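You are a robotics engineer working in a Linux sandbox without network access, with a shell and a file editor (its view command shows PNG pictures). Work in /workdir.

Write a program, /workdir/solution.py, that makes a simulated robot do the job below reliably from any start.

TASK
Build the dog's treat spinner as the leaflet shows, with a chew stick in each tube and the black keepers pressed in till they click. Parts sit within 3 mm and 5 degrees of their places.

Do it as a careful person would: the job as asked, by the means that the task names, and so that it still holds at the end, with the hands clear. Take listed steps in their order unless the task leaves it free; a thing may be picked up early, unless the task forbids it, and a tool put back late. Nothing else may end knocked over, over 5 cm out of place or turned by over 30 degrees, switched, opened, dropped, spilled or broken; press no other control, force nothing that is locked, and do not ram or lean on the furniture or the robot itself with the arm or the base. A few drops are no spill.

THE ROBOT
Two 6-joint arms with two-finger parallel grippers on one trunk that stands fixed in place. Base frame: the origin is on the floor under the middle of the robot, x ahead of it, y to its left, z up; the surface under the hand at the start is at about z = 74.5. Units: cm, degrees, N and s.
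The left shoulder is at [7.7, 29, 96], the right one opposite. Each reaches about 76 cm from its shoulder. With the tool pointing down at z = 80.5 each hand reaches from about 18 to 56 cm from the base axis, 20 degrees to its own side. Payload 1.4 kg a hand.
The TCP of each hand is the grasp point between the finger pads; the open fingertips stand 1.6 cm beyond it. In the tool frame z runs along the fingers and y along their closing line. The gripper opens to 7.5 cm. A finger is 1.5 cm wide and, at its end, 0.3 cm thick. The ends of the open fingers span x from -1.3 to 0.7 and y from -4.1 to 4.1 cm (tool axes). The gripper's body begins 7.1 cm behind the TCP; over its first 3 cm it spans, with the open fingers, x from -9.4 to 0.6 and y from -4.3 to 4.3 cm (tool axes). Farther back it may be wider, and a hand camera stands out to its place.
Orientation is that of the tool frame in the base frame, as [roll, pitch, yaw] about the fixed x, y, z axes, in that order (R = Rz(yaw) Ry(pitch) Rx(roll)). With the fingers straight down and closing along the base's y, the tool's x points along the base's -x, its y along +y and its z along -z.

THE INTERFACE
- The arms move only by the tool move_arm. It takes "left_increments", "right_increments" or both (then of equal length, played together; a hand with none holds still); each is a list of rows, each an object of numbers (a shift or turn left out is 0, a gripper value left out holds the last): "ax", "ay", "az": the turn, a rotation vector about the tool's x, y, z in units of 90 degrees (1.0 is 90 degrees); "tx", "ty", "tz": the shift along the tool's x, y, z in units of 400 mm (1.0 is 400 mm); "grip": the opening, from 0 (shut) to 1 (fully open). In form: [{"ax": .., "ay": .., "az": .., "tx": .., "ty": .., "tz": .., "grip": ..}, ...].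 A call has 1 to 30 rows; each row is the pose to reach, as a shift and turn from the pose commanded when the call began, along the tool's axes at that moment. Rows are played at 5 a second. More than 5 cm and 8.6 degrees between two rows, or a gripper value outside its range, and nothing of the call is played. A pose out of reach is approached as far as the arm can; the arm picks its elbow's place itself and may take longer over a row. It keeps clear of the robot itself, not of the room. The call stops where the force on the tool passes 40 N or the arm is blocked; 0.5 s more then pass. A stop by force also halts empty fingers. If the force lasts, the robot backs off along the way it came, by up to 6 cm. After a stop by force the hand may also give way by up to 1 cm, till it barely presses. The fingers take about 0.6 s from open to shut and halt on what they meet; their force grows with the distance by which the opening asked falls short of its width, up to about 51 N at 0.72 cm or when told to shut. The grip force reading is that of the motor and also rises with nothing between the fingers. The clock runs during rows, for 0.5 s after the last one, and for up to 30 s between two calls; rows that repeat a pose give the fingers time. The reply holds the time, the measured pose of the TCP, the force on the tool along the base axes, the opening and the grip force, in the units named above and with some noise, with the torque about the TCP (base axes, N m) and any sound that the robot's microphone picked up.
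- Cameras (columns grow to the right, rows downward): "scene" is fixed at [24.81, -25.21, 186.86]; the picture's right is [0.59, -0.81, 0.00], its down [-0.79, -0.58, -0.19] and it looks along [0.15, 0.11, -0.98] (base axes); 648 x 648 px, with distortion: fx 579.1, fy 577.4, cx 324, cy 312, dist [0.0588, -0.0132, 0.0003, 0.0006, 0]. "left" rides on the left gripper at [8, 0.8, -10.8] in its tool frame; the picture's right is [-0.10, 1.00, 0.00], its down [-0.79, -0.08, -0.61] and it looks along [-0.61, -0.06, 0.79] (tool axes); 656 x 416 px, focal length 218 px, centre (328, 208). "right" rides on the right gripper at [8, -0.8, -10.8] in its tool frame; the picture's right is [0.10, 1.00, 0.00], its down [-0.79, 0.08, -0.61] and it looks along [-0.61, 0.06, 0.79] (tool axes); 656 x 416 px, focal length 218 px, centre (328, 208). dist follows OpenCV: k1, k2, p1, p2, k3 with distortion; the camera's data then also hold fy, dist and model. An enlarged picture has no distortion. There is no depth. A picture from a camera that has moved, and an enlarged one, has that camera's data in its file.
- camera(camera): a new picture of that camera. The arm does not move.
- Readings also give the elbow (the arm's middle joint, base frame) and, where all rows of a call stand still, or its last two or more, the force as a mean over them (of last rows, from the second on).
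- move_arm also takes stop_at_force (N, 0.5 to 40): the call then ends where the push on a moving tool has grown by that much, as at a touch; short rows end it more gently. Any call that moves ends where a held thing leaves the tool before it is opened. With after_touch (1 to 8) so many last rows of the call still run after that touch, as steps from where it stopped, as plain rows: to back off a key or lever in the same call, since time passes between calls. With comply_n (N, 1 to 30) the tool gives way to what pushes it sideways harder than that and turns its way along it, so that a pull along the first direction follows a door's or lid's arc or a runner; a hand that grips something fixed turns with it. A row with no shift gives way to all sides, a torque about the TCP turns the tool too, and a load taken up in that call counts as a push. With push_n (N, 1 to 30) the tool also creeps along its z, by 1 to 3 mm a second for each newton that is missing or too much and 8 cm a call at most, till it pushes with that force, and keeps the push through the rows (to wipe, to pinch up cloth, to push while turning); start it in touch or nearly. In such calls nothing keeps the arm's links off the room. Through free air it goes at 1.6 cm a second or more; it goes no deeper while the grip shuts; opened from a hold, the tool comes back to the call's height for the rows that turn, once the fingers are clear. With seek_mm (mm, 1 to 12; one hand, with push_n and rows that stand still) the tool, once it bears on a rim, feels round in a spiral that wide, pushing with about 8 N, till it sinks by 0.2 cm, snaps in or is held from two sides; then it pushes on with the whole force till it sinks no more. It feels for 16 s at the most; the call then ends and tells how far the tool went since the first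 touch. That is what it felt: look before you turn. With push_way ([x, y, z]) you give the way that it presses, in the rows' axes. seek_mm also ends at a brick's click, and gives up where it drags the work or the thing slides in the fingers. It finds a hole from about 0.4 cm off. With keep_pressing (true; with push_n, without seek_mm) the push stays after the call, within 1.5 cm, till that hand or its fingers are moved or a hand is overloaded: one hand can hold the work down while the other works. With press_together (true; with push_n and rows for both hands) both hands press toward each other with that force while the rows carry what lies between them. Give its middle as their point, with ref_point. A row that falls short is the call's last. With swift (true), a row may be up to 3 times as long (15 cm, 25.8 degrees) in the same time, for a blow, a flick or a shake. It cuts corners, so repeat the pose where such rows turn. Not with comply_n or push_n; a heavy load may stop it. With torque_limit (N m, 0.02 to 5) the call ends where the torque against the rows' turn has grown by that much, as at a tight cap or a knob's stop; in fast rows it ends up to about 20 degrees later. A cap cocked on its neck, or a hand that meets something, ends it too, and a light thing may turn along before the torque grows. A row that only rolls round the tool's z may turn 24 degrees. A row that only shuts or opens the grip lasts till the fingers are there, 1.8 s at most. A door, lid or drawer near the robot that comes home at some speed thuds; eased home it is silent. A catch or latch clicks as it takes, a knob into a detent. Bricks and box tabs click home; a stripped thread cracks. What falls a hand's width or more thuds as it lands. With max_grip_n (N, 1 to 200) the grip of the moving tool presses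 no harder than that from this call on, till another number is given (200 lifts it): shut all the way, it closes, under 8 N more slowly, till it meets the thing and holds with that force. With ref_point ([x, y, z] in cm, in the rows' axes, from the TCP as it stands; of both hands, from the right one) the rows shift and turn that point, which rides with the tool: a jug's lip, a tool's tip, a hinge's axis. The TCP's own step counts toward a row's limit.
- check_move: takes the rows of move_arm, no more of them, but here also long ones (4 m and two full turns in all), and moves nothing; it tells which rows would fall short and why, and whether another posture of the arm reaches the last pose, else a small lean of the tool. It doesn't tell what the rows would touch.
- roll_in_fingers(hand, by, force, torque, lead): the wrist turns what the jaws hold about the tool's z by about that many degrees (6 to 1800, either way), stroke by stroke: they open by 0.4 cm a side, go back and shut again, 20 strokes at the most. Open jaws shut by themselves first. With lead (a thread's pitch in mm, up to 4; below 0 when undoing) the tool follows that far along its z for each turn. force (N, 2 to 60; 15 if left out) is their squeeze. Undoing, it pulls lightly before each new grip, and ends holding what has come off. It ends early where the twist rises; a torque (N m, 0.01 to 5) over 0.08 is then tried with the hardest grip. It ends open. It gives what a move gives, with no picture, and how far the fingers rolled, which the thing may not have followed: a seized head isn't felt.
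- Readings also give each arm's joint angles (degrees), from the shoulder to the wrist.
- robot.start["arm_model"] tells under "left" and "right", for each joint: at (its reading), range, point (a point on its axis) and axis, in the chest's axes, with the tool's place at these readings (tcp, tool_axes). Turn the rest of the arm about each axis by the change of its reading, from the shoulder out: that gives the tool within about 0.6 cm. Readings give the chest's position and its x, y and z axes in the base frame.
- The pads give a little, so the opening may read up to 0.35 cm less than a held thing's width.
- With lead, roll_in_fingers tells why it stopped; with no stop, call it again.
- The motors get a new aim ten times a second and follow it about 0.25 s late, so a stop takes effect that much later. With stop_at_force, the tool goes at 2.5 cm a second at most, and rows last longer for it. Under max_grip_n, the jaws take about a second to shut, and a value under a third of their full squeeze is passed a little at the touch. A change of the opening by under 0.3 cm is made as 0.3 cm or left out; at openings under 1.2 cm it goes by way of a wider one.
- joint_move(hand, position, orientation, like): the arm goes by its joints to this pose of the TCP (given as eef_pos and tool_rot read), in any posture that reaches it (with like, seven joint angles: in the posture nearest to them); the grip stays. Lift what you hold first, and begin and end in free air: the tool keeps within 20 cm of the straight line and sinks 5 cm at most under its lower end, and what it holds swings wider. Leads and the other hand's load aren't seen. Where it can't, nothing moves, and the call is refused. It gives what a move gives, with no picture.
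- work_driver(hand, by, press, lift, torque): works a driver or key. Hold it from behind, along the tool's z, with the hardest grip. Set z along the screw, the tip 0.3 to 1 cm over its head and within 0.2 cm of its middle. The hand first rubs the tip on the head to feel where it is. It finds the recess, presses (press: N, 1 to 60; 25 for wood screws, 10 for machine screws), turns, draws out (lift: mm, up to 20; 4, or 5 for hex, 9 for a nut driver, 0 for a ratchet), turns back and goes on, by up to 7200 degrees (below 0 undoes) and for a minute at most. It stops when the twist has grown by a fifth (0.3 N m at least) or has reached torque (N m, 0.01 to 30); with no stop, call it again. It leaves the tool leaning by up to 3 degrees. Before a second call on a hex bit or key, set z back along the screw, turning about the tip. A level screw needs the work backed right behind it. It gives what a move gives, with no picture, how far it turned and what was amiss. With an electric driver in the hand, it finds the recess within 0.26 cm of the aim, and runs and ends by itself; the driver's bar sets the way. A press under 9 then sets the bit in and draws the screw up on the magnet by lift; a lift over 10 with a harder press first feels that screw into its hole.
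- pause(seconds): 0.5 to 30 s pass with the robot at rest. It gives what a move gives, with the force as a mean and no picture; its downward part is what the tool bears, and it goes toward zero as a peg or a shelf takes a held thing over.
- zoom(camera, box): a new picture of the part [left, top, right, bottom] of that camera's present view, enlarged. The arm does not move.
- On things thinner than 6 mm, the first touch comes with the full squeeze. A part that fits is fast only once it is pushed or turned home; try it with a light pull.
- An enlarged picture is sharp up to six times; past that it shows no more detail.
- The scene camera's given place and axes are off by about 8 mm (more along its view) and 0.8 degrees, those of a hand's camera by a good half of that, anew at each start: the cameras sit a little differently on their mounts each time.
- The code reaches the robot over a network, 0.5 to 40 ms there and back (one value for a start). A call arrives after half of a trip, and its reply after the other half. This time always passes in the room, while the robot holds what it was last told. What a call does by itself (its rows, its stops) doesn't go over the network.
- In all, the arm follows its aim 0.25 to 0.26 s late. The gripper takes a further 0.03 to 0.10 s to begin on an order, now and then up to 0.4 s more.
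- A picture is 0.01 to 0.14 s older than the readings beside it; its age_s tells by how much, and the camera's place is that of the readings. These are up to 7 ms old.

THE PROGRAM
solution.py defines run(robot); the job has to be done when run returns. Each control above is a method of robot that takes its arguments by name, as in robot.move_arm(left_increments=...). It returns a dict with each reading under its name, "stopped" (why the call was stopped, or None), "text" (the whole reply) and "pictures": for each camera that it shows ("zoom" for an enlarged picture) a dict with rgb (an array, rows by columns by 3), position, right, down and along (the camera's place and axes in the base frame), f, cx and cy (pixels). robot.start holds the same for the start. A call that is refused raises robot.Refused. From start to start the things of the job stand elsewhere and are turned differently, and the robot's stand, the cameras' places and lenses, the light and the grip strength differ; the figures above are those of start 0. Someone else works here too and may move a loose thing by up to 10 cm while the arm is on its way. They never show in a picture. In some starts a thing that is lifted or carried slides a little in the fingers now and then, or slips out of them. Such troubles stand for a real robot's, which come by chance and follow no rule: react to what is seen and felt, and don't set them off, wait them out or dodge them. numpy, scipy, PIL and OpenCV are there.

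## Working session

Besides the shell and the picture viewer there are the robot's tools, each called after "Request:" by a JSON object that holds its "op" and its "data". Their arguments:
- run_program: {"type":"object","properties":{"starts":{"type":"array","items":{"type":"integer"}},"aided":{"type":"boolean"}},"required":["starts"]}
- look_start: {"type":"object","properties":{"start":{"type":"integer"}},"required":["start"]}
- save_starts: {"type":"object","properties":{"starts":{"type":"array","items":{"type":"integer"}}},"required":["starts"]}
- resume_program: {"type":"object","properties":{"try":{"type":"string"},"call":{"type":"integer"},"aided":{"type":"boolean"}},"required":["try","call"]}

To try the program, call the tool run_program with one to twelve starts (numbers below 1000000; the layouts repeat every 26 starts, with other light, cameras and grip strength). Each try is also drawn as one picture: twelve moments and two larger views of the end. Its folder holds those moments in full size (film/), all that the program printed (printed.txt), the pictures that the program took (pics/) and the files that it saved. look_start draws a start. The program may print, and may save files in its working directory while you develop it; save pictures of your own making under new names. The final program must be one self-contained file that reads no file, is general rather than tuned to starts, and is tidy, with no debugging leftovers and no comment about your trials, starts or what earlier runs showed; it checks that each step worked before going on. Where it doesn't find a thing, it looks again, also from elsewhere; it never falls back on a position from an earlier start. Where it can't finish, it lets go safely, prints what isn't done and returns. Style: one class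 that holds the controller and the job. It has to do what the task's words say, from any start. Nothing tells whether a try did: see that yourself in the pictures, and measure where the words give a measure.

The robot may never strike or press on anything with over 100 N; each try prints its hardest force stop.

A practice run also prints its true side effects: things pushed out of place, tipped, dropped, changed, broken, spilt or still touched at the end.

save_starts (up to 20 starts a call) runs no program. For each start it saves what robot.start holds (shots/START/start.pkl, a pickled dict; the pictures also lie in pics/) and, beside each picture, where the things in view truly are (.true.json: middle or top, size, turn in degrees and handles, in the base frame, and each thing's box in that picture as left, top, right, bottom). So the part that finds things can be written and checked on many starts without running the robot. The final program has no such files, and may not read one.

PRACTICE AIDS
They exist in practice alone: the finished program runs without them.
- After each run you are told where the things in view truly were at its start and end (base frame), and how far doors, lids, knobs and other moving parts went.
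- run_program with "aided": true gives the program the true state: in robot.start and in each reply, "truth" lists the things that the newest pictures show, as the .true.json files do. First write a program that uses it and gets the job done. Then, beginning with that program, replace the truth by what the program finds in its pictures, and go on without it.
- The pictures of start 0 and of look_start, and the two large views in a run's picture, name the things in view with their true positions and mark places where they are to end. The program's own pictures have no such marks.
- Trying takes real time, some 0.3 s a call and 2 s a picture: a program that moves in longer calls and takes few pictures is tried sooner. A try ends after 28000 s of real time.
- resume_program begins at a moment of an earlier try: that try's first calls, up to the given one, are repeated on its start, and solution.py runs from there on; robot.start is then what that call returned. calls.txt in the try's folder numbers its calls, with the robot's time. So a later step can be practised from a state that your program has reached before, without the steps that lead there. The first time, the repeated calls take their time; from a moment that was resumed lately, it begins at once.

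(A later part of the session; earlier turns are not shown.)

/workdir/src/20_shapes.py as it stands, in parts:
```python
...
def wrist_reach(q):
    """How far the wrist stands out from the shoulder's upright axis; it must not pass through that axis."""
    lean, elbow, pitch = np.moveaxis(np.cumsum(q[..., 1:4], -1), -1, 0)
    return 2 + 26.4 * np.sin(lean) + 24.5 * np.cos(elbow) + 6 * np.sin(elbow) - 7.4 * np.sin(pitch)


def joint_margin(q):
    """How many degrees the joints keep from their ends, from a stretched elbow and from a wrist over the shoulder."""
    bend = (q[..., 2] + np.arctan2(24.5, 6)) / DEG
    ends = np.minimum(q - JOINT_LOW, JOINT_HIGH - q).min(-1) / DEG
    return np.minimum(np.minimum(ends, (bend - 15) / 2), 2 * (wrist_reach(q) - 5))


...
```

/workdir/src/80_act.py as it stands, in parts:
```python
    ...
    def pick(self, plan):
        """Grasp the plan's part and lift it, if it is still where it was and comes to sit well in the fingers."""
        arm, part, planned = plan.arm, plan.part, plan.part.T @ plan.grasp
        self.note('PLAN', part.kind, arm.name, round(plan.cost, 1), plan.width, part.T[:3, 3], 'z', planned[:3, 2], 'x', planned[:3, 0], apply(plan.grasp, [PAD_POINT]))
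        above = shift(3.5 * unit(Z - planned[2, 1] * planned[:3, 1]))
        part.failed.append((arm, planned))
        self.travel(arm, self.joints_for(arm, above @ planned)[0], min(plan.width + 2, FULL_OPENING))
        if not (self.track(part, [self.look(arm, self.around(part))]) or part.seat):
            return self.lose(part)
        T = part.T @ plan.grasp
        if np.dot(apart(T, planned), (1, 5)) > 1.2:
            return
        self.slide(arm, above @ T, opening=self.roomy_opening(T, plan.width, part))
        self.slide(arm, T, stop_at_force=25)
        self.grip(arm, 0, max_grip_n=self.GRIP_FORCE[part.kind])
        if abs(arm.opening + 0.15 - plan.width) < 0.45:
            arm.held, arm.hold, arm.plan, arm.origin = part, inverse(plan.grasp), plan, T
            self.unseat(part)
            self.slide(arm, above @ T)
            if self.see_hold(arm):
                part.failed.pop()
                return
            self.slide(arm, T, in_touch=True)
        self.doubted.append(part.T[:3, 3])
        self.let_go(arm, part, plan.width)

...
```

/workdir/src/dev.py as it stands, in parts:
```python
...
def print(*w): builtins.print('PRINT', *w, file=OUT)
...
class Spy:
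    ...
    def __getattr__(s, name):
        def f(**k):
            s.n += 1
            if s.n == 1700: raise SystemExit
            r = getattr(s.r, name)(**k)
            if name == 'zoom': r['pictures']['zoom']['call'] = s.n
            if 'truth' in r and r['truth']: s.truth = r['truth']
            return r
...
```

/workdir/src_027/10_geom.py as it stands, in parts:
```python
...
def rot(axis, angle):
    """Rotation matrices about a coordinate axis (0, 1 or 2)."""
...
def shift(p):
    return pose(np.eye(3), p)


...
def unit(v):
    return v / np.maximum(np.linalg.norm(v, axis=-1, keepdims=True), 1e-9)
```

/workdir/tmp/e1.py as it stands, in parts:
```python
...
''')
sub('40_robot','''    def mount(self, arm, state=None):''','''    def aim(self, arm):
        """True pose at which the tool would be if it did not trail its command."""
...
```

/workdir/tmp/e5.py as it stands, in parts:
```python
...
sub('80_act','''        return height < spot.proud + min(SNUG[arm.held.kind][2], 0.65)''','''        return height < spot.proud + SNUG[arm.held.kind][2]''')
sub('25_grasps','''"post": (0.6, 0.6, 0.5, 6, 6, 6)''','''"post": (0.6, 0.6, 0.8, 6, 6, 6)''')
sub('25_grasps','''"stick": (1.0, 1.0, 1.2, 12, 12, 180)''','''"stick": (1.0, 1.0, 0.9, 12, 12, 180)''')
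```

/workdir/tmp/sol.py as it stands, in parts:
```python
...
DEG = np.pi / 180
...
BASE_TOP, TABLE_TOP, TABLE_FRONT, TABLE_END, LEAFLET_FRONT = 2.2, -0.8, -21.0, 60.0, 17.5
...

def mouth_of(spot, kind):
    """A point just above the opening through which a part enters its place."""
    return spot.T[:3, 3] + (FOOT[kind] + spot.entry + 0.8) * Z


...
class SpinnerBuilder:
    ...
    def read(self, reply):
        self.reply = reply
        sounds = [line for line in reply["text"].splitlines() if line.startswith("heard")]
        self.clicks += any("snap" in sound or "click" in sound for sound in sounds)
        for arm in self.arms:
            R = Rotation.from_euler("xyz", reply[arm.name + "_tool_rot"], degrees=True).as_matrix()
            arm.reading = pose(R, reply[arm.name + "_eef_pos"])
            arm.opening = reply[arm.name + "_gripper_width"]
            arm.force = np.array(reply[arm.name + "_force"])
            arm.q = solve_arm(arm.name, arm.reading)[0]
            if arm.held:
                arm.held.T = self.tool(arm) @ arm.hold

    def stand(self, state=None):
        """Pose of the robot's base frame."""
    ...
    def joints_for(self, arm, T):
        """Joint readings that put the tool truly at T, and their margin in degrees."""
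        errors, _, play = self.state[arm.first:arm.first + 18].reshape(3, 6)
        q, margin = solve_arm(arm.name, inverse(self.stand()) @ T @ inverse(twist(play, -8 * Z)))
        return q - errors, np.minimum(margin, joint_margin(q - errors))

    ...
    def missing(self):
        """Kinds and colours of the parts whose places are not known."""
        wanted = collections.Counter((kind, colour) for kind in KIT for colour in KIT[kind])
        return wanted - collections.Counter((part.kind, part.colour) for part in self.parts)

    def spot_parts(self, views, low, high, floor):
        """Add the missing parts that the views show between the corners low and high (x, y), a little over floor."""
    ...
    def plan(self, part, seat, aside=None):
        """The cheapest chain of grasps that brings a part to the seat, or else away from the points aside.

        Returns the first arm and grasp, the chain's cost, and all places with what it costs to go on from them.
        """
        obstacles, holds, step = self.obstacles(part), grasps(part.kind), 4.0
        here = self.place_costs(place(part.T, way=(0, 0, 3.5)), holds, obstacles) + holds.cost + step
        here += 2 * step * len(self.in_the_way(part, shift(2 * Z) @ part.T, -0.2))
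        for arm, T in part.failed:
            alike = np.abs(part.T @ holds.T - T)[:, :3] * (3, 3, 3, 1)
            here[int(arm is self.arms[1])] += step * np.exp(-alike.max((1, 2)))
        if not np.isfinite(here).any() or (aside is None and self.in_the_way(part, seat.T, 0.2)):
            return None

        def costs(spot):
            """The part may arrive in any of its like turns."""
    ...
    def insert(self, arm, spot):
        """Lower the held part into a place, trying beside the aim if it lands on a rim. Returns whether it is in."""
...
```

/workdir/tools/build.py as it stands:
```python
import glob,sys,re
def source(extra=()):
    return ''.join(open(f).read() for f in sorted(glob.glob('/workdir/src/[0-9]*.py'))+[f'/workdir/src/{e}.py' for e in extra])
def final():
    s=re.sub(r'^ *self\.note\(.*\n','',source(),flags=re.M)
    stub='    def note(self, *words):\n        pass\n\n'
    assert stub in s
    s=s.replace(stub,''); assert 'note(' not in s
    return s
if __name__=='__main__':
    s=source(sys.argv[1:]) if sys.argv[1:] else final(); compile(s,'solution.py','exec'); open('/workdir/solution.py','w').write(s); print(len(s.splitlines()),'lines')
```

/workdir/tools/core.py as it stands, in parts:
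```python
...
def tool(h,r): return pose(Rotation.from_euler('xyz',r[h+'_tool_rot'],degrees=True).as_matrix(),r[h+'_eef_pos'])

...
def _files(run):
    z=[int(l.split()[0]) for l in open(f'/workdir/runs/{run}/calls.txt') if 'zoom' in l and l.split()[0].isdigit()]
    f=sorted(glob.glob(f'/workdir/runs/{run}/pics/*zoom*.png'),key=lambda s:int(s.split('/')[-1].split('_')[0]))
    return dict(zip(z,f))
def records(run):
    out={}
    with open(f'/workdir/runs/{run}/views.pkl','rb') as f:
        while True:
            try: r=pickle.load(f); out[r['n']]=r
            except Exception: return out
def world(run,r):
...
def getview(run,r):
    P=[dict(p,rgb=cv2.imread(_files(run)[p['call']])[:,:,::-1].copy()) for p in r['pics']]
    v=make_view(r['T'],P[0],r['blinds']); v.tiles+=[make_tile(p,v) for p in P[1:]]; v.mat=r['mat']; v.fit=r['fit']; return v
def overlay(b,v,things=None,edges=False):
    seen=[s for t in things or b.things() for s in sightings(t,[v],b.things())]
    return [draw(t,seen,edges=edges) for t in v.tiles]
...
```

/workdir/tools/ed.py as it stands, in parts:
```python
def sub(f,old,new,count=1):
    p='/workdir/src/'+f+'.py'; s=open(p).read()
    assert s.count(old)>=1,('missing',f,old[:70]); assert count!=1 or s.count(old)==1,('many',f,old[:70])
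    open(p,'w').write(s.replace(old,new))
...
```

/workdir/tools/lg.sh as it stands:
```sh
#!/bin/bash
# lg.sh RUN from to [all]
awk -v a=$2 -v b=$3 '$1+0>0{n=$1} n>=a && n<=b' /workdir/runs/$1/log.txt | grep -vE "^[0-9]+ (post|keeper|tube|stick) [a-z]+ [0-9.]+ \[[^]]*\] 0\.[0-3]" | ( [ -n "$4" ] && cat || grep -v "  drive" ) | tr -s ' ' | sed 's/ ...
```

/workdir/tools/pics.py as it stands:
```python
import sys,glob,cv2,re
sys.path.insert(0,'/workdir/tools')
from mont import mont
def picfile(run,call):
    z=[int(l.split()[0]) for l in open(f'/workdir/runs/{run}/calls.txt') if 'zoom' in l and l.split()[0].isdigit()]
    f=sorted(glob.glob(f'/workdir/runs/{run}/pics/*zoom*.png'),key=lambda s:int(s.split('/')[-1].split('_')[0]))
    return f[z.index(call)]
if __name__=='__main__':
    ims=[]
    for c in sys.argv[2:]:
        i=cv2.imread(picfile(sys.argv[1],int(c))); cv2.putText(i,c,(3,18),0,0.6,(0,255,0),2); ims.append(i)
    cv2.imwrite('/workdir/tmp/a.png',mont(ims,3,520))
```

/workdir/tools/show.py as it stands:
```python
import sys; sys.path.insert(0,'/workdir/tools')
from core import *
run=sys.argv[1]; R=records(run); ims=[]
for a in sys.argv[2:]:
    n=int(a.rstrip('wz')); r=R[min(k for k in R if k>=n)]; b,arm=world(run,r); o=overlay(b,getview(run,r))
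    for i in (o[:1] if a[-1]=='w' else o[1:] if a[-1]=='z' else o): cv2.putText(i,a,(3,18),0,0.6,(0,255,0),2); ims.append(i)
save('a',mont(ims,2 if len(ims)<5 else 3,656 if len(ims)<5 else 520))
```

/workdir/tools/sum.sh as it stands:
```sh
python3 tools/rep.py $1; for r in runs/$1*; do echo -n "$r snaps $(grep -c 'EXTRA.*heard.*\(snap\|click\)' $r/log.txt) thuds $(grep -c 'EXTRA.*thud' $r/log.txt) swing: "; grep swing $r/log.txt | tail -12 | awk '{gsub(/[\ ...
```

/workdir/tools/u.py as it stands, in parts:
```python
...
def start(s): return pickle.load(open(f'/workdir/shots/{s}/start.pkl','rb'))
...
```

```bash
cd /workdir; cp tmp/dev_plain.py src/dev.py; bash tools/sum.sh 028 | head -5;  python3 tmp/st.py | grep ^028
```

```text
028_start119: 42pR>S 73pR>S 104pR>w 126pL>w 156pL>S 188pL>w 210pL>S 242tR>S** 297tR>S 330tR>w 353tR>S 387kR>S(17N) 423kR>w 444kL>w 470kR>S(14N) 506kL>w 528kL>w 554kR>S(17N) 592kL>w 616kL>S(14N) 655sR>S 707sR>S>w [740trk0.59] 740sR>S 795sR>S 848sR>S 903sR>S 957sR [960trk0.59]>S {spinner is built.} END1045 cpu93 651MB
028_start122: 83pL>w 105pR>S 139pL>w 161pL>w 189pL>S 223pL>w 245pL>S 277pR>w 300pL>S 332tR>w 355tL>S 389tR>S 422tR>S 456kL>w 478kR>S(14N) 515kL>S(17N) 552kL>S(14N) 639DRAG 655kL>w 677kL>S(14N) 715sR>S [749trk0.63] 757sL>S 812sR>S 854sR>S 897sR>S 948sR>S {spinner is built.} END1038 cpu111 846MB
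028_start124: 42pR>S 74pL>w 96pL>S 126pL {Stopped: row 17 steps farther than a row can; nothing moved} 130pL {Stopped: row 17 steps farther than a row can; nothing moved} 134pL>S {Stopped: (left hand): the held thing left the tool} {post.} {keeper.} 155pL>S {Stopped: (left hand): the held thing left the tool} {post.} 176pL>S 206pL {post.} 302pL>w 325pL>S 356tR>w 378tL>S 412tL>S 445tR>S 479kL>w 500kR>S(14N) 546kL>w 568kL>S(14N) 616kL>w 638kL>S(14N) 689DRAG 705kL>w 726kL>S(17N) 792sL>S 833sL>S 886sL>S 930sL>S [969trk0.61] 977sR [981trk0.6]>S 1032sL>S [1103trk0.57] {spinner is built.} END1112 cpu120 674MB
028_start125: 43pL>w 65pR>S 97pL>w 119pL>S* 162pL>w 185pL>S* 226pL>S 257tR 261tR>w 283tR>w 304tR>S 337tR>S 370tR>w 392tR>S 425kL>w 447kL>w 471kR>S(14N) 528kL>w 550kL>w* 583kR 610kR [616trk0.62]>S* 680kR {keeper.} 694kR>w 716kL>w [741trk0.63] 741kL>w 767kR>S(17N) 825kR>w 847kL>w 873kL>w 898kR 915kR>w* 950kR>S(14N) 1015DRAG 1031kL>w 1052kL>S(14N) 1088sR>S 1140sR>S 1185sR>S 1232sR>S 1286sR>S 1340sR>S {spinner is built.} END1416 cpu186 635MB
028_start126: 44pR>S 74pL>S 106pL>S 141pL>w 164pL>S 196tR>S 231tR>S 263tR>w 285tR>S 320kR>w 341kR>S(14N) 380kL>w 402kL>w 428kR>S(17N) 466kL>w 489kL>w 515kR>S(17N) 564kR>w 587kL>w 614kR>S(17N) 652sR>S [685trk0.57] 693sR [696trk0.6]>S [739trk0.63] 747sR>S 792sR>S 843sR>S [876trk0.62] 884sR>S {spinner is built.} END973 cpu105 637MB
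028 119  655 r y  6.2 tzx 0.55 h0.38 in x 0.05 y-0.02 z 0.17 ry  0.7 SW  -3.7  5.4 c [-0.0, 0.06, 0.06, -0.01]
028 119  740 r y  6.2 tzx 0.56 h0.33 in x-0.09 y 0.02 z 0.03 ry  0.4 SW   0.8  2.2 c [0.12, 0.12, 0.06, 0.06]
028 119  795 r y -0.0 tzx 0.44 h0.49 in x 0.22 y 0.09 z 0.14 ry  0.9 SW   1.1  0.1 c [0.01, -0.0, -0.02, -0.03]
028 119  848 r y -0.0 tzx 0.43 h0.47 in x 0.18 y 0.02 z 0.34 ry  0.7 SW  -0.3  0.0 c [0.06, -0.13, -0.14, -0.07]
028 119  903 r y -6.2 tzx 0.43 h0.52 in x 0.14 y 0.05 z 0.37 ry  0.7 SW   0.6  0.0 c [-0.09, 0.11, -0.08, -0.06]
028 119  957 r y -6.3 tzx 0.43 h0.46 in x 0.04 y-0.05 z 0.03 ry  0.8 SW  -0.8  0.0 c [-0.13, 0.06, -0.13, -0.1]
028 122  715 r y  6.6 tzx 0.44 h0.61 in x 0.11 y 0.02 z 0.03 ry  0.6 SW   0.9  0.1 c [0.05]
028 122  757 l y  6.2 tzx 0.44 h0.51 in x 0.05 y-0.08 z 0.01 ry  1.0 SW  -0.4  0.0 c [-0.1, -0.12, 0.01, -0.07]
028 122  812 r y -0.0 tzx 0.45 h0.65 in x-0.01 y-0.02 z 0.06 ry  0.6 SW  -1.6  0.1 c [-0.06]
028 122  854 r y -0.0 tzx 0.44 h0.67 in x 0.05 y 0.02 z 0.10 ry  0.2 SW   0.3  0.1 c [0.03]
028 122  897 r y -6.2 tzx 0.36 h0.45 in x 0.02 y 0.04 z 0.20 ry  0.6 SW  -0.9  0.1 c [0.03, 0.07, 0.04, -0.03]
028 122  948 r y -6.3 tzx 0.43 h0.41 in x 0.08 y-0.04 z-0.06 ry  0.8 SW   0.1  0.3 c [-0.16, 0.02, 0.02, -0.11]
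028 124  792 l y  6.2 tzx 0.26 h0.74 in x 0.02 y-0.01 z 0.18 ry  0.1 SW  -0.3  0.6 c [0.01]
028 124  833 l y  6.2 tzx 0.34 h0.46 in x 0.03 y-0.00 z-0.13 ry  0.4 SW  -0.1  0.0 c [-0.01, -0.09, -0.1, -0.06]
028 124  886 l y -0.0 tzx 0.31 h0.52 in x-0.01 y-0.05 z-0.03 ry  0.4 SW  -0.1  0.1 c [-0.08, -0.05]
028 124  930 l y -0.0 tzx 0.37 h0.45 in x 0.03 y-0.01 z-0.13 ry  0.9 SW   3.2  2.1 c [0.03, -0.15, -0.05]
028 124  977 r y -6.2 tzx 0.46 h0.39 in x 0.06 y 0.06 z 0.17 ry  0.1 SW   0.5  0.0 c [0.05, 0.05, 0.0, 0.09]
028 124 1032 l y -6.2 tzx 0.44 h0.52 in x 0.09 y 0.00 z 0.24 ry  0.5 SW  -1.0  0.1 c [-0.01, 0.05]
028 125 1088 r y  6.2 tzx 0.66 h0.44 in x 0.06 y-0.02 z 0.39 ry  0.1 SW   0.8  2.9 c [0.29, -0.19, 0.08, 0.05]
028 125 1140 r y  6.1 tzx 0.66 h0.42 in x 0.03 y 0.06 z 0.18 ry  0.4 SW  -0.1  2.3 c [-0.13, 0.0]
028 125 1185 r y -0.1 tzx 0.54 h0.45 in x 0.01 y 0.04 z 0.07 ry  0.4 SW  -0.7  0.3 c [-0.09, -0.11, -0.03]
028 125 1232 r y -0.1 tzx 0.54 h0.49 in x 0.19 y 0.02 z 0.08 ry  0.7 SW   3.3  0.0 c [-0.13, -0.13, -0.13, 0.13]
028 125 1286 r y -6.2 tzx 0.62 h0.43 in x-0.02 y 0.01 z 0.20 ry  0.9 SW  -0.0  2.0 c [-0.07, 0.2, -0.16, -0.22]
028 125 1340 r y -6.2 tzx 0.62 h0.55 in x 0.02 y 0.03 z 0.22 ry  0.7 SW  -0.2  0.0 c [-0.04]
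028 126  652 r y  6.2 tzx 0.30 h0.59 in x 0.01 y-0.02 z 0.06 ry  0.3 SW   0.8  1.6 c [-0.02]
028 126  693 r y  6.2 tzx 0.30 h0.35 in x 0.02 y-0.04 z-0.12 ry  0.4 SW   0.6  0.1 c [-0.05, -0.05, -0.04, -0.03]
028 126  747 r y -0.0 tzx 0.24 h0.56 in x 0.06 y-0.02 z 0.19 ry  0.1 SW   0.9  3.2 c [0.09, 0.05]
028 126  792 r y -0.0 tzx 0.18 h0.51 in x 0.04 y 0.06 z 0.08 ry  0.1 SW   0.4  0.0 c [-0.04, -0.07, -0.0, 0.04]
028 126  843 r y -6.2 tzx 0.34 h0.62 in x 0.03 y-0.02 z 0.05 ry  0.2 SW   0.6  2.4 c [0.01]
028 126  884 r y -6.2 tzx 0.33 h0.48 in x 0.03 y-0.00 z 0.08 ry  0.5 SW   0.6  0.1 c [-0.01, -0.04, -0.03, -0.04]
```

```bash
cd /workdir && bash tools/lg.sh 028_start124 122 304 1 | grep -v " sink \| post wood \[.*\] 0\.[0-3]" | cut -c1-150 | grep -v "drive . [0-9][0-9]* t\(2[5-9]\|3\|4\)[0-9]* " | head -90; grep -n "^127 \|^128 \|^131 " runs/028_start124/calls.txt | cut -c1-300
```

```text
122 drive l 4 t151 [-0.11 -1.81 10.81] err [-0.07 -0.08 -0.12 -0. -0.06 -0.02] F [0.6 -0.9 -0.5]
123 drive l 4 t152 [0.11 2.75 14.08] err [0.09 -0.01 -0.13 -0.07 0.26 0.07] F [4.1 0.9 -0.4]
124 drive l 20 t157 [-3.99 1.25 16.79] err [-0.11 0.05 -0. -0.4 0.02 0.09] F [2.2 -1. 0.9]
126 track post 0.9 [-0.02 -0.01 -0.01 -0.17 0.06 -0.08]
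126 INSPECT post True [0.96 0.87] [-0.02 -0.01 -0.01 -0.17 0.06 -0.08]
126 PLAN post left 7.5 4.0 [0.15 36.3 1.78] z [-0.24 0.65 -0.72] x [-0.31 -0.76 -0.58] [[0. 0.4 0.]]
PRINT Stopped: row 17 steps farther than a row can; nothing moved
129 grip 8.09 7.49 0.0 F [0.8 -1.3 0.3]
130 drive l 4 t161 [-5.23 2.24 19.22] err [0.05 -0. -0.04 0.19 -0.23 0.09] F [0.5 0.1 -0.3]
130 PLAN post left 11.5 4.0 [0.15 36.3 1.78] z [-0.24 0.65 -0.72] x [-0.31 -0.76 -0.58] [[0. 0.4 0.]]
PRINT Stopped: row 17 steps farther than a row can; nothing moved
133 grip 8.09 7.49 0.0 F [-0.1 -0.3 -1.6]
134 drive l 3 t166 [-6.52 3.2 21.82] err [0.06 -0.02 0.09 -0.07 -0.07 -0.01] F [1. -0.7 -0.3]
134 PLAN post left 12.0 4.0 [0.15 36.3 1.78] z [-0.24 0.65 -0.72] x [-0.31 -0.76 -0.58] [[0. 0.4 -2.]]
135 drive l 18 t171 [2.82 37.43 5.94] err [1.18 -0.01 -0.04 0.32 -3.73 -0.16] F [-5.7 -0.1 -0.5]
137 track post 0.81 [-0.06 0.13 -0.1 0.63 1.27 -0.03]
138 drive l 2 t172 [1.13 37.47 5.52] err [0.37 0.05 -0.29 -0.07 -2.15 -0.16] F [2.8 -0.5 -1.1]
139 drive l 4 t174 [0.49 37.76 2.69] err [-0.21 0.05 -0.1 -0.18 0.37 0.02] F [3.3 1.2 -1.]
140 grip 0 3.89 58.0 F [2.7 0.3 0.]
141 drive l 4 t176 [1.85 37.65 5.09] err [1.01 0.21 -0.71 0.25 -3.2 -0.19] F [1.7 0.9 -1.7]
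143 hold [0.88 0.] 0.89 [-0.17 0. 0.18 -0.25 0.16 -0.31]
143 put True [-0.01 3.08 6.8] [0. 0. 1.] tool z [0. -0.76 -0.64]
144 EXTRA stopped in row 6 (left hand): the held thing left the tool; the commanded pose is now the measured one
PRINT Stopped: stopped in row 6 (left hand): the held thing left the tool; the commanded pose is now the measured one
PRINT The post is not where it was.
146 drive l 3 t182 [4.98 34.86 11.04] err [1.4 0.13 0.11 0.33 -3.22 -0.13] F [-5.1 0.4 0.5]
147 drive l 14 t185 [-4.87 39.42 24.71] err [-0.38 -0.11 0.13 -0.28 3.2 -0.12] F [-0.3 -0.4 0.1]
150 drive l 8 t187 [-1.62 42.67 22.29] err [-0.66 -0.07 0.06 0.05 2.57 -0.32] F [-3.9 -3.8 -1.5]
153 drive l 8 t190 [3.81 34.35 26.87] err [-0.52 0.1 -0.06 -0.54 1.99 0.06] F [-4.1 -2.2 -2.9]
155 track keeper 0.78 [-0.01 0.02 0.03 -0.29 -0.26 -0.87]
155 track keeper 0.03 [-0.06 -0.07 -0.04 0.12 0.3 -6.55]
155 track keeper 0.14 [-1.79 1.22 0.76 7.51 -3.36 -6.32]
PRINT The keeper is not where it was.
155 post wood [1.7 38.8 0.8] 0.72 [1.61 38.79 0.95] [0. 1. -0.01]
155 keeper black [10.1 36.8 0.8] 0.8 [9.79 36.64 0.91] [-0.01 1. -0.03]
155 PLAN post left 4.7 4.0 [1.61 38.79 0.95] z [0.12 0.64 -0.76] x [-0.14 -0.75 -0.65] [[0. 0.4 0.]]
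156 drive l 14 t195 [0.74 38.07 5.85] err [-0.85 -0.2 0.16 -0.43 1.48 -0.02] F [-0.6 -1.7 0.5]
158 track post 0.89 [0.01 0.04 -0.04 0.49 -0.18 0.09]
159 drive l 2 t196 [0.77 38.09 5.74] err [-0.72 -0.1 0.16 -0.48 1.41 0.05] F [0. -0.6 0.3]
160 drive l 4 t198 [1.06 38.04 2.13] err [-0.42 -0.17 0.08 0.1 0.22 0.04] F [1.4 0.3 1.1]
161 grip 0 3.91 58.1 F [-0.4 -0.3 2.7]
162 drive l 4 t201 [1.12 38.15 5.41] err [-0.37 -0.04 -0.16 -0.03 0.64 0.15] F [3.1 -0.5 -1.3]
164 hold [0.95 0.] 0.91 [-0.23 0.01 0.22 -0.13 0.47 -0.34]
164 put True [0.01 3.15 6.8] [0. 0. 1.] tool z [0. -0.76 -0.65]
165 EXTRA stopped in row 9 (left hand): the held thing left the tool; the commanded pose is now the measured one
PRINT Stopped: stopped in row 9 (left hand): the held thing left the tool; the commanded pose is now the measured one
PRINT The post is not where it was.
167 drive l 4 t207 [3.84 28.62 12.33] err [0.11 0. -0.03 -0.01 0. 0.3] F [-1. 0. -0.2]
168 drive l 12 t210 [-2.56 34.81 24.33] err [0.05 0.04 0.02 0.32 0.18 -0.39] F [0.8 0.9 -0.3]
171 drive l 7 t212 [3.25 39.62 22.87] err [-0.06 0.03 0.24 0.29 -0.69 -0.32] F [-2.5 -2.1 -0.5]
174 drive l 7 t214 [4.62 29.33 25.34] err [-0.09 -0.14 0.3 -0.17 -0.14 -0.28] F [-5.1 -1.5 -0.9]
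176 track keeper 0.89 [0.02 -0.02 -0.11 0.33 -0.27 0.75]
176 track keeper 0.89 [0.01 0.02 -0.04 0.04 -0.01 -0.4]
176 post wood [4.5 34.1 0.8] 0.87 [4.56 34.07 0.97] [-0. 1. -0.01]
176 PLAN post left 4.5 4.0 [4.56 34.07 0.97] z [0.15 0.64 -0.76] x [-0.18 -0.74 -0.65] [[0. 0.4 0.]]
177 drive l 14 t219 [4.27 33.28 5.57] err [-0.19 -0.18 -0.02 -0.32 0.1 0.1] F [2.9 0.3 -0.6]
179 track post 0.91 [0.01 0.01 -0.07 -0.22 -0.22 0.]
180 drive l 2 t220 [4.36 33.31 5.52] err [-0.07 -0.13 -0.04 -0.36 0.12 0.33] F [-0.4 0.1 -0.2]
181 drive l 4 t222 [4.4 33.4 2.11] err [-0.01 -0.04 0.06 -0.28 0.03 0.26] F [0.2 -1.6 1.]
182 grip 0 3.89 57.7 F [2.1 1.2 1.3]
183 drive l 4 t226 [4.28 33.57 5.37] err [-0.14 0.13 -0.18 0.01 0.14 0.06] F [1.4 -1.1 -0.2]
185 hold [0.96 0.] 0.92 [-0.02 0.01 0.06 -0.06 0.32 -0.29]
185 put True [-0. 3.09 6.8] [0. 0. 1.] tool z [0. -0.76 -0.65]
186 drive l 22 t231 [-0.19 4.42 10.6] err [-0.09 0.17 -0.24 0.45 -0.3 -0.16] F [-1.7 -0.5 -0.4]
188 hold [0.94 0.96] 0.92 [-0.01 -0. 0.02 0.04 0.15 0.1]
189 drive l 4 t232 [-0.08 4.47 9.43] err [-0.05 0.2 -0.2 0.63 -0.06 0.02] F [2.4 0.9 -0.2]
192 hold [0.92 0.95] 0.95 [-0.01 0. 0.01 0.05 -0.01 -0.06]
193 drive l 2 t233 [-0.02 4.41 9.35] err [-0. 0.13 -0.08 0.79 -0.13 -0.03] F [0.5 0.3 0.4]
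194 drive l 2 t234 [-0.03 4.45 8.68] err [-0.01 0.17 -0. 0.09 0.17 0.06] F [-3.3 -1.2 -0.8]
195 drive l 1 t235 [0.02 4.47 8.32] err [0.03 0.19 0.07 0.06 0.06 0.11] F [2.2 -0.2 -1.8]
196 drive l 1 t236 [-0.03 4.43 7.93] err [-0.01 0.16 0.11 0.05 0.07 0.] F [-0.9 0.2 -0.4]
197 drive l 1 t236 [-0.01 4.39 7.47] err [0. 0.11 0.08 0.04 0.21 0.04] F [-1.3 -0.3 0.2]
200 hold [0.91 0.93] 0.95 [0.01 -0.01 0.01 0.15 0.15 0.01]
200 in [0.02 0.01 -0.06 -0.03 -0. 0.09]
201 grip 5.99 6.0 0.0 F [0.5 0.2 0.9]
202 drive l 4 t239 [0.01 4.4 11.03] err [0.06 0.08 0.05 0. -0. 0.] F [1.7 -0.5 -0.7]
203 drive l 4 t240 [0.14 8.92 14.66] err [-0.04 0.12 0.04 -0.07 0.31 0.] F [0. -0.4 -0.6]
204 drive l 20 t245 [-3.9 7.2 17.18] err [-0.14 0.03 0.05 -0.28 0.26 0.22] F [1.7 -0.3 -0.1]
206 track post 0.92 [0.01 -0.02 -0.03 -0.15 0.1 -0.41]
206 INSPECT post True [0.97 0.88] [0.01 -0.02 -0.03 -0.15 0.1 -0.41]
206 PLAN post left 20.0 1.8 [-11.07 11.58 2.39] z [-0.31 0.08 -0.95] x [0.22 0.98 0.01] [[-1. 0. 0.]]
210 track post 0.17 [0.08 0.03 0.02 -0.32 0.25 -1.12]
210 track post 0.0 [-0.93 -0.09 -2.28 2.92 3.49 -1.99]
PRINT The post is not where it was.
220 track keeper 0.88 [-0.02 -0.04 -0. -0.89 -1.03 0.31]
220 post wood [-7.5 2.4 4.8] 0.45 [-7.56 3.22 4.07] [-1. 0.04 0.02]
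261 track tube 0.91 [0.01 -0.04 -0.03 0.37 0. -0.37]
261 track tube 0.92 [0.06 -0.04 0.07 -0.01 0.05 0.03]
261 track tube 0.9 [0.01 -0.04 0. 0.49 -0.08 -0.05]
261 track keeper 0.92 [0.01 0.01 -0.01 0.52 0.2 -0.09]
127:127 159.1 s pause
128:128 160.0 s move_arm
131:131 164.8 s move_arm
```

```bash
cd /workdir && sed -n 160,267p src/20_shapes.py; cat > tmp/rr.py <<'E'
import sys; sys.path.insert(0,'tools')
from core import *
run='028_start124'; R=records(run)
for n in (126,137,143,158,164,179,185): print(n,R[n]['q']/DEG,joint_margin(R[n]['q']),wrist_reach(R[n]['q']))
E
python3 tmp/rr.py; bash tools/lg.sh 028_start124 206 304 1 | grep " post\|PLAN" | grep -v "\] 0\.[012]" | cut -c1-150;  python3 tools/show.py 028_start124 137w 143w 210w 214z 217z 220z
```

```text
# ---------------------------------------------------------------- arms

SIDE = {"left": 1, "right": -1}
JOINT_LOW = np.array([-140, -88, -88, -178, -88, -118]) * DEG
JOINT_HIGH = np.array([140, 118, 85, -2, 88, 118]) * DEG
POINT_DOWN = np.diag([-1.0, 1, -1])
JOINT_STIFFNESS = 100 * np.array([400, 400, 400, 11, 11, 11])
FULL_OPENING, EMPTY_OPENING, ARM_LENGTH, TABLE_HEIGHT = 7.5, 0.3, 52.0, 74.5
REST = {hand: np.array([42 * side, -15, 0, -40, 0, 0]) * DEG for hand, side in SIDE.items()}


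def arm_frames(hand, q):
    """Frames of the shoulder, elbow, forearm's end, wrist and tool at the joint angles q."""
    T, frames = pose(rot(2, q[..., 0]), (6, 30 * SIDE[hand], 96)), []
    for k, (axis, link) in enumerate([(1, (2, 0, 0)), (1, (0, 0, 26.4)), (1, (24.5, 0, 6)), (0, (0, 0, -7.4))]):
        T = T @ pose(rot(axis, q[..., k + 1]), link)
        frames.append(T)
    return frames + [T @ pose(rot(2, q[..., 5])) @ pose(POINT_DOWN, (-4.4, 0, -16.63))]


def solve_arm(hand, T):
    """Joint angles, with their margin, for tool poses in the robot's base frame."""
    R = T[..., :3, :3]
    wrist = T[..., :3, 3] - R @ (4.4, 0, 16.63) - (6, 30 * SIDE[hand], 96)
    swing = np.arctan2(wrist[..., 1], wrist[..., 0])
    M = rot(2, -swing) @ R @ POINT_DOWN
    pitch = np.arctan2(M[..., 0, 2], M[..., 2, 2])
    out = np.hypot(wrist[..., 0], wrist[..., 1]) - 2 + 7.4 * np.sin(pitch)
    up = wrist[..., 2] + 7.4 * np.cos(pitch)
    upper, fore = 26.4, np.hypot(24.5, 6)
    bend = np.arccos(np.clip((out ** 2 + up ** 2 - upper ** 2 - fore ** 2) / (2 * upper * fore), -1, 1))
    lean = np.arctan2(out, up) - np.arctan2(fore * np.sin(bend), upper + fore * np.cos(bend))
    elbow = bend - np.arctan2(24.5, 6)
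    q = np.stack([swing, lean, elbow, pitch - lean - elbow, -np.arcsin(np.clip(M[..., 1, 2], -1, 1)),
                  np.arctan2(M[..., 1, 0], M[..., 1, 1])], -1)
    return q, joint_margin(q)


def joint_torques(hand, q, point, force):
    """The joints' torques (N cm) with which the tool exerts a force at a point given in its own frame."""
    frames = arm_frames(hand, q)
    axes = np.array([Z] + [T[:3, 1] for T in frames[:3]] + [frames[3][:3, 0], frames[3][:3, 2]])
    origins = np.array([(6, 30 * SIDE[hand], 96)] + [T[:3, 3] for T in frames[:4] + frames[3:4]])
    return np.cross(axes, apply(frames[-1], [point]) - origins) @ force


def wrist_reach(q):
    """How far the wrist stands out from the shoulder's upright axis; it must not pass through that axis."""
    lean, elbow, pitch = np.moveaxis(np.cumsum(q[..., 1:4], -1), -1, 0)
    return 2 + 26.4 * np.sin(lean) + 24.5 * np.cos(elbow) + 6 * np.sin(elbow) - 7.4 * np.sin(pitch)


def joint_margin(q):
    """How many degrees the joints keep from their ends, from a stretched elbow and from a wrist over the shoulder."""
    bend = (q[..., 2] + np.arctan2(24.5, 6)) / DEG
    ends = np.minimum(q - JOINT_LOW, JOINT_HIGH - q).min(-1) / DEG
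    return np.minimum(np.minimum(ends, (bend - 15) / 2), 2 * (wrist_reach(q) - 5))


def hand_pieces(opening):
    """Convex pieces of a hand in its tool frame: fingertips, the rest of the fingers, slide and motor."""
    levels = [box((back, 0.6), (opening / 2 + inner, opening / 2 + outer), (z, z)) for back, inner, outer, z in
              ((-0.6, 0.02, 0.28, 1.46), (-3.0, 0.16, 0.72, -0.9), (-7.3, 0.3, 2.7, -4.6), (-9.4, 0.3, 2.7, -5.0),
               (-9.4, 0.3, 2.7, -6.8))]
    fingers = [np.vstack(levels[a:b]) * (1, side, 1) for a, b in ((0, 2), (1, 3), (2, 5)) for side in (1, -1)]
    return fingers + [box((-9.4, 0.6), 4.6, (-8.8, -6.1)), drum(3.3, -20, -8.8, 8) - 4.4 * X]


def fingertip_shape():
    """The outline of the open fingertips."""
    shape = make_shape(hand_pieces(FULL_OPENING)[:2], 0.1)
    shape.crease[:] = False
    return with_edges(shape, shape.points[:, 2] > -0.85)


@functools.lru_cache(None)
def hand_balls(width, gap):
    """Balls (x, y, z, radius) that cover a hand, margin included, as it shuts on width from gap a side."""
    def line(a, b, count):
        return np.linspace(a, b, count)

    inner, outer = width / 2 - 0.05, width / 2 + gap
    half = []
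    for y in ((inner, inner, inner + 0.4), (outer + 0.2, outer + 0.65, outer + 2.6)):
        half += [line((0.5, y[0], 1.5, 0.2), (-0.55, y[0], 1.5, 0.2), 3),
                 line((0.5, y[0], 1.5, 0.2), (0.5, y[1], -0.9, 0.25), 5)[1:],
                 line((-0.55, y[0], 1.5, 0.2), (-2.9, y[1], -0.9, 0.25), 6)[1:],
                 line((0.5, y[1], -0.9, 0.25), (0.5, y[2], -4.6, 0.5), 5)[1:],
                 line((-2.9, y[1], -0.9, 0.25), (-6.8, y[2], -4.4, 0.5), 6)[1:],
                 line((-8.1, y[2], -4.8, 0.5), (-9.3, y[2], -5.1, 0.5), 2)]
    side = max(outer + 2.2, 4.0)
    half += [line((0.1, side, -6.8, 1.0), (-8.9, side, -6.8, 1.0), 6),
             line((0.1, 0.8, -6.8, 1.0), (0.1, side, -6.8, 1.0), 4)[:3],
             line((-8.9, 0.8, -6.8, 1.0), (-8.9, side, -6.8, 1.0), 4)[:3],
             line((-1.8, 1.5, -8.0, 2.3), (-7.0, 1.5, -8.0, 2.3), 3)]
    middle = [line((-4.4, 0, -10.5, 4.0), (-4.4, 0, -16.6, 4.6), 3), [(-8.2, 0, -9.8, 2.3), (8.6, 0, -11.8, 3.1)],
              line((0.5, 0, -12.2, 1.4), (6, 0, -12.2, 1.6), 4)]
    half = np.vstack(half)
    return np.float32(np.vstack([half, half * (1, -1, 1, 1)] + middle))


def arm_balls(hand, q):
    """Centres and radii of balls that cover the forearm and the wrist."""
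    elbow, end = arm_frames(hand, q)[1:3]
    centres = [apply(elbow, [(8, 0, 6), (14, 0, 6), (20, 0, 6)]), apply(end, [(0, 0, 0), (5.5, 0, -2), (5.5, 0, -7.4)])]
    return np.concatenate(centres, -2), np.array([5, 5, 5, 5, 4.5, 4.8])


126 [-23.05  14.66  19.68 -70.56   1.48  78.58] 39.41737252149099 36.66832039799923
137 [  8.61  75.88 -64.67  -5.14  41.15  72.33] -1.7142391625125697 52.01920535014651
143 [  8.22  75.91 -62.88  -5.16  42.22  72.21] -0.81810574280673 51.813874993845076
158 [ 10.98  43.31  -3.42 -57.37  36.41  62.19] 28.911401420342095 44.97701563870325
164 [ 10.86  44.13  -3.21 -59.04  37.04  62.41] 29.015276343745953 45.12583634881512
179 [  4.55  48.74 -12.46 -52.22  37.63  66.38] 24.389548451102726 47.17885361036726
185 [  4.82  48.77 -11.64 -53.54  37.84  65.74] 24.798865783647635 47.10033940435788
206 track post 0.92 [0.01 -0.02 -0.03 -0.15 0.1 -0.41]
206 INSPECT post True [0.97 0.88] [0.01 -0.02 -0.03 -0.15 0.1 -0.41]
206 PLAN post left 20.0 1.8 [-11.07 11.58 2.39] z [-0.31 0.08 -0.95] x [0.22 0.98 0.01] [[-1. 0. 0.]]
210 track post 0.17 [0.08 0.03 0.02 -0.32 0.25 -1.12]
210 track post 0.0 [-0.93 -0.09 -2.28 2.92 3.49 -1.99]
PRINT The post is not where it was.
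220 post wood [-7.5 2.4 4.8] 0.45 [-7.56 3.22 4.07] [-1. 0.04 0.02]
220 post wood [-18.3 -0.8 1.6] 0.34 [-18.01 -0.82 1.31] [-1. -0.08 -0.01]
261 post wood [-20. -46.6 0.8] 0.32 [-20.83 -46.52 1.16] [-0.96 -0.28 0.]
261 post wood [-20.4 -40.6 5.6] 0.37 [-21.03 -39.27 4.74] [0.23 0.97 -0.02]
261 post wood [-20. -42.6 0.8] 0.4 [-20.85 -42.14 1.12] [-0.96 -0.28 -0.01]
261 post wood [-20.4 -38.6 5.6] 0.38 [-21.04 -39.05 4.72] [0.23 0.97 -0.02]
261 post wood [-4.1 -5.4 18.4] 0.31 [-3.64 -5.43 17.82] [0.22 0.12 -0.97]
302 post wood [-10.2 11.4 2.4] 0.97 [-10.41 11.45 2.04] [-0.7 -0.72 -0.]
302 PLAN post left 15.3 4.4 [-10.41 11.45 2.04] z [0.34 -0.07 -0.94] x [-0.21 -0.98 -0.] [[0. 0. 5.4]]Traceback (most recent call last):
  File "/workdir/tools/show.py", line 5, in <module>
    n=int(a.rstrip('wz')); r=R[min(k for k in R if k>=n)]; b,arm=world(run,r); o=overlay(b,getview(run,r))
                                                                                           ~~~~~~~^^^^^^^
  File "/workdir/tools/core.py", line 66, in getview
    P=[dict(p,rgb=cv2.imread(_files(run)[p['call']])[:,:,::-1].copy()) for p in r['pics']]
                             ~~~~~~~~~~~^^^^^^^^^^^
KeyError: 136
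```

View /workdir/tmp/a.png

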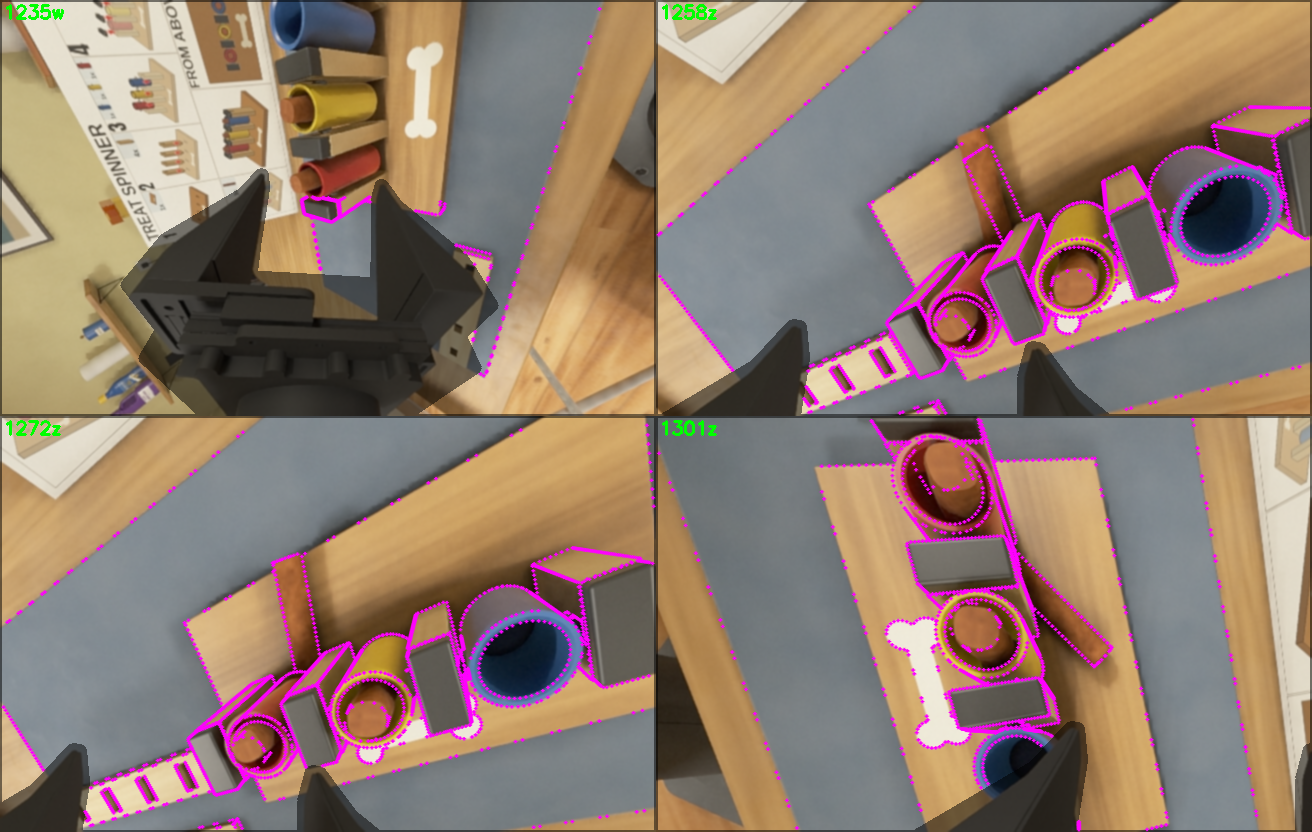

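```bash
cd /workdir && cat > tmp/rr.py <<'E'
import sys; sys.path.insert(0,'tools')
from core import *
Q=[]
for d in sorted(glob.glob('runs/0[12]*')):
    try: R=records(d[5:])
    except Exception: continue
    Q+=[r['q']/DEG for r in R.values()]
Q=np.array(Q); print(len(Q))
for j in range(6): print(j,np.sort(Q[:,j])[:6],np.sort(Q[:,j])[-14:])
s=start(0)['arm_model']['left']; print({k:(v if k!='joints' else [(j['at'],j['range']) for j in v]) for k,v in s.items()})
E
python3 tmp/rr.py
```

```text
12499
0 [-85.76 -82.02 -81.12 -80.06 -75.21 -74.57] [ 71.05  71.29  71.52  71.59  74.12  74.17  75.96  77.8   91.35  93.81  96.24  98.67 101.17 153.89]
1 [-36.66 -26.16 -25.24 -19.03 -18.37 -17.55] [75.88 75.91 75.99 76.31 76.48 76.54 76.79 78.11 78.44 78.46 79.23 79.52 81.39 83.73]
2 [-68.53 -66.44 -65.33 -65.1  -64.67 -63.92] [67.5  67.65 71.25 72.12 72.16 72.38 72.73 73.23 75.   76.25 76.63 77.03 77.8  78.07]
3 [-169.78 -165.73 -160.54 -158.4  -157.34 -156.79] [-4.88 -4.76 -4.61 -4.13 -4.04 -4.01 -3.8  -3.8  -3.56 -3.32 -2.85 -2.64 -1.87 99.46]
4 [-78.56 -78.42 -78.06 -77.98 -74.47 -74.42] [78.64 78.75 78.76 78.8  78.86 78.91 78.92 79.2  79.47 79.47 79.55 79.59 79.96 80.01]
5 [-114.68 -114.63 -114.6  -114.4  -114.21 -114.17] [116.39 116.42 116.43 116.46 116.52 116.55 116.57 116.59 116.61 116.62 116.65 116.76 116.8  117.04]
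{'at': [30.77, 15.26, 0.0, 88.09, 76.5, 89.76, 30.61], 'range': [[-148.0, 173.0], [-88.0, 118.0], [0.0, 0.0], [2.0, 175.0], [-88.0, 88.0], [2.0, 178.0], [-118.0, 118.0]], 'point': [[6.0, 30.0, -4.09], [7.72, 28.97, 0.0], [7.72, 28.97, 0.0], [13.69, 25.42, 25.47], [35.36, 12.52, 25.65], [38.77, 10.49, 18.26], [35.38, 12.49, 14.72]], 'axis': [[0.0, 0.0, -1.0], [0.5115, 0.8593, 0.0], [0.0, 0.0, 0.0], [0.5115, 0.8593, 0.0], [0.5115, 0.8593, 0.0], [0.8593, -0.5115, 0.0027], [-0.0002, 0.005, 1.0]], 'slides': [False, False, False, False, False, False, False], 'tcp': [30.98, 12.44, 1.62], 'tool_axes': [[-1.0, 0.0028, -0.0002], [0.0028, 1.0, -0.005], [0.0002, -0.005, -1.0]]}
```

```bash
cd /workdir && python3 - <<'E'
import sys; sys.path.insert(0,'tools')
from ed import *
sub('25_grasps','''def mouth_of(spot, kind):''','''def lifted(T, height=3.5):
    """Tool poses, taken up along the faces of the fingers."""
    return shift(height * unit(Z - T[..., 2:3, 1] * T[..., :3, 1])) @ T


def mouth_of(spot, kind):''')
sub('40_robot','''        T = self.tool(arm)
        steps = shift(np.linspace(0, height, 6)[:, None] * unit(Z - T[2, 1] * T[:3, 1])) @ T
''','''        steps = lifted(self.tool(arm), np.linspace(0, height, 6)[:, None])
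''')
sub('80_act','''        above = shift(3.5 * unit(Z - planned[2, 1] * planned[:3, 1]))
''','')
sub('80_act','above @ planned','lifted(planned)')
s=open('src/80_act.py').read(); assert s.count('above @ T')==2; open('src/80_act.py','w').write(s.replace('above @ T','lifted(T)'))
sub('70_plan','''        here += 2 * step * len(''','''        here[np.array([self.joints_for(arm, lifted(part.T @ holds.T))[1] < 1.5 for arm in self.arms])] = np.inf
        here += 2 * step * len(''')
s=open('src/dev.py').read()
s=s.replace("            r = getattr(s.r, name)(**k)\n","            try: r = getattr(s.r, name)(**k)\n            except s.Refused: s.n -= 1; raise\n").replace('1400','1700')
open('src/dev.py','w').write(s)
E
grep -n "def unit" -A4 src/10_geom.py; cat > tmp/rr.py <<'E'
import sys; sys.path.insert(0,'tools')
from core import *
import core, sol, time
run='028_start124'; R=records(run)
F=core._files(run); G={(k+2 if k>130 else k):v for k,v in F.items()}; F.clear(); F.update(G)
ims=[]
for n in (210,214,220):
    n=min(k for k in R if k>=n); b,arm=world(run,R[n]); ims.append(overlay(b,getview(run,R[n]))[-1])
cv2.imwrite('tmp/a.png',cv2.resize(np.hstack(ims),None,fx=0.7,fy=0.7)[:,:,::-1])
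old=sol.resting_turns
def new(kind): return old(kind)+[rot(2,y*DEG)@rot(1,b*DEG)@rot(0,90*DEG) for b in (-40,40) for y in np.arange(0,360,7.5)]*(kind=='post')
for f in (old,new):
    sol.resting_turns=f
    b,arm=world(run,R[220]); views=[getview(run,R[n]) for n in R if 211<n<=220]
    b.note=lambda *w: print(*w) if w[3]>0.3 else 0
    m=np.array([-11.07,11.58]); t=time.time(); b.spot_parts(views,m-13,m+13,TABLE_TOP-0.8); print(b.missing(),time.time()-t)
E
python3 tmp/rr.py
```

```text
86:def unit(v):
87-    return v / np.maximum(np.linalg.norm(v, axis=-1, keepdims=True), 1e-9)
88-
89-
post wood [-10.7   9.6   0.8] 0.31 [-10.68   9.85   0.94] [-0.08  1.   -0.04]
post wood [-18.3  -0.8   1.6] 0.34 [-18.01  -0.82   1.31] [-1.   -0.08 -0.01]
post wood [-7.5  2.4  4.8] 0.45 [-7.56  3.22  4.07] [-1.    0.04  0.02]
Counter({('post', 'wood'): 1}) 2.3134419918060303
post wood [-10.3  11.6   1.6] 0.96 [-10.41  11.42   2.04] [ 0.7   0.71 -0.  ]
Counter() 1.431001901626587
```

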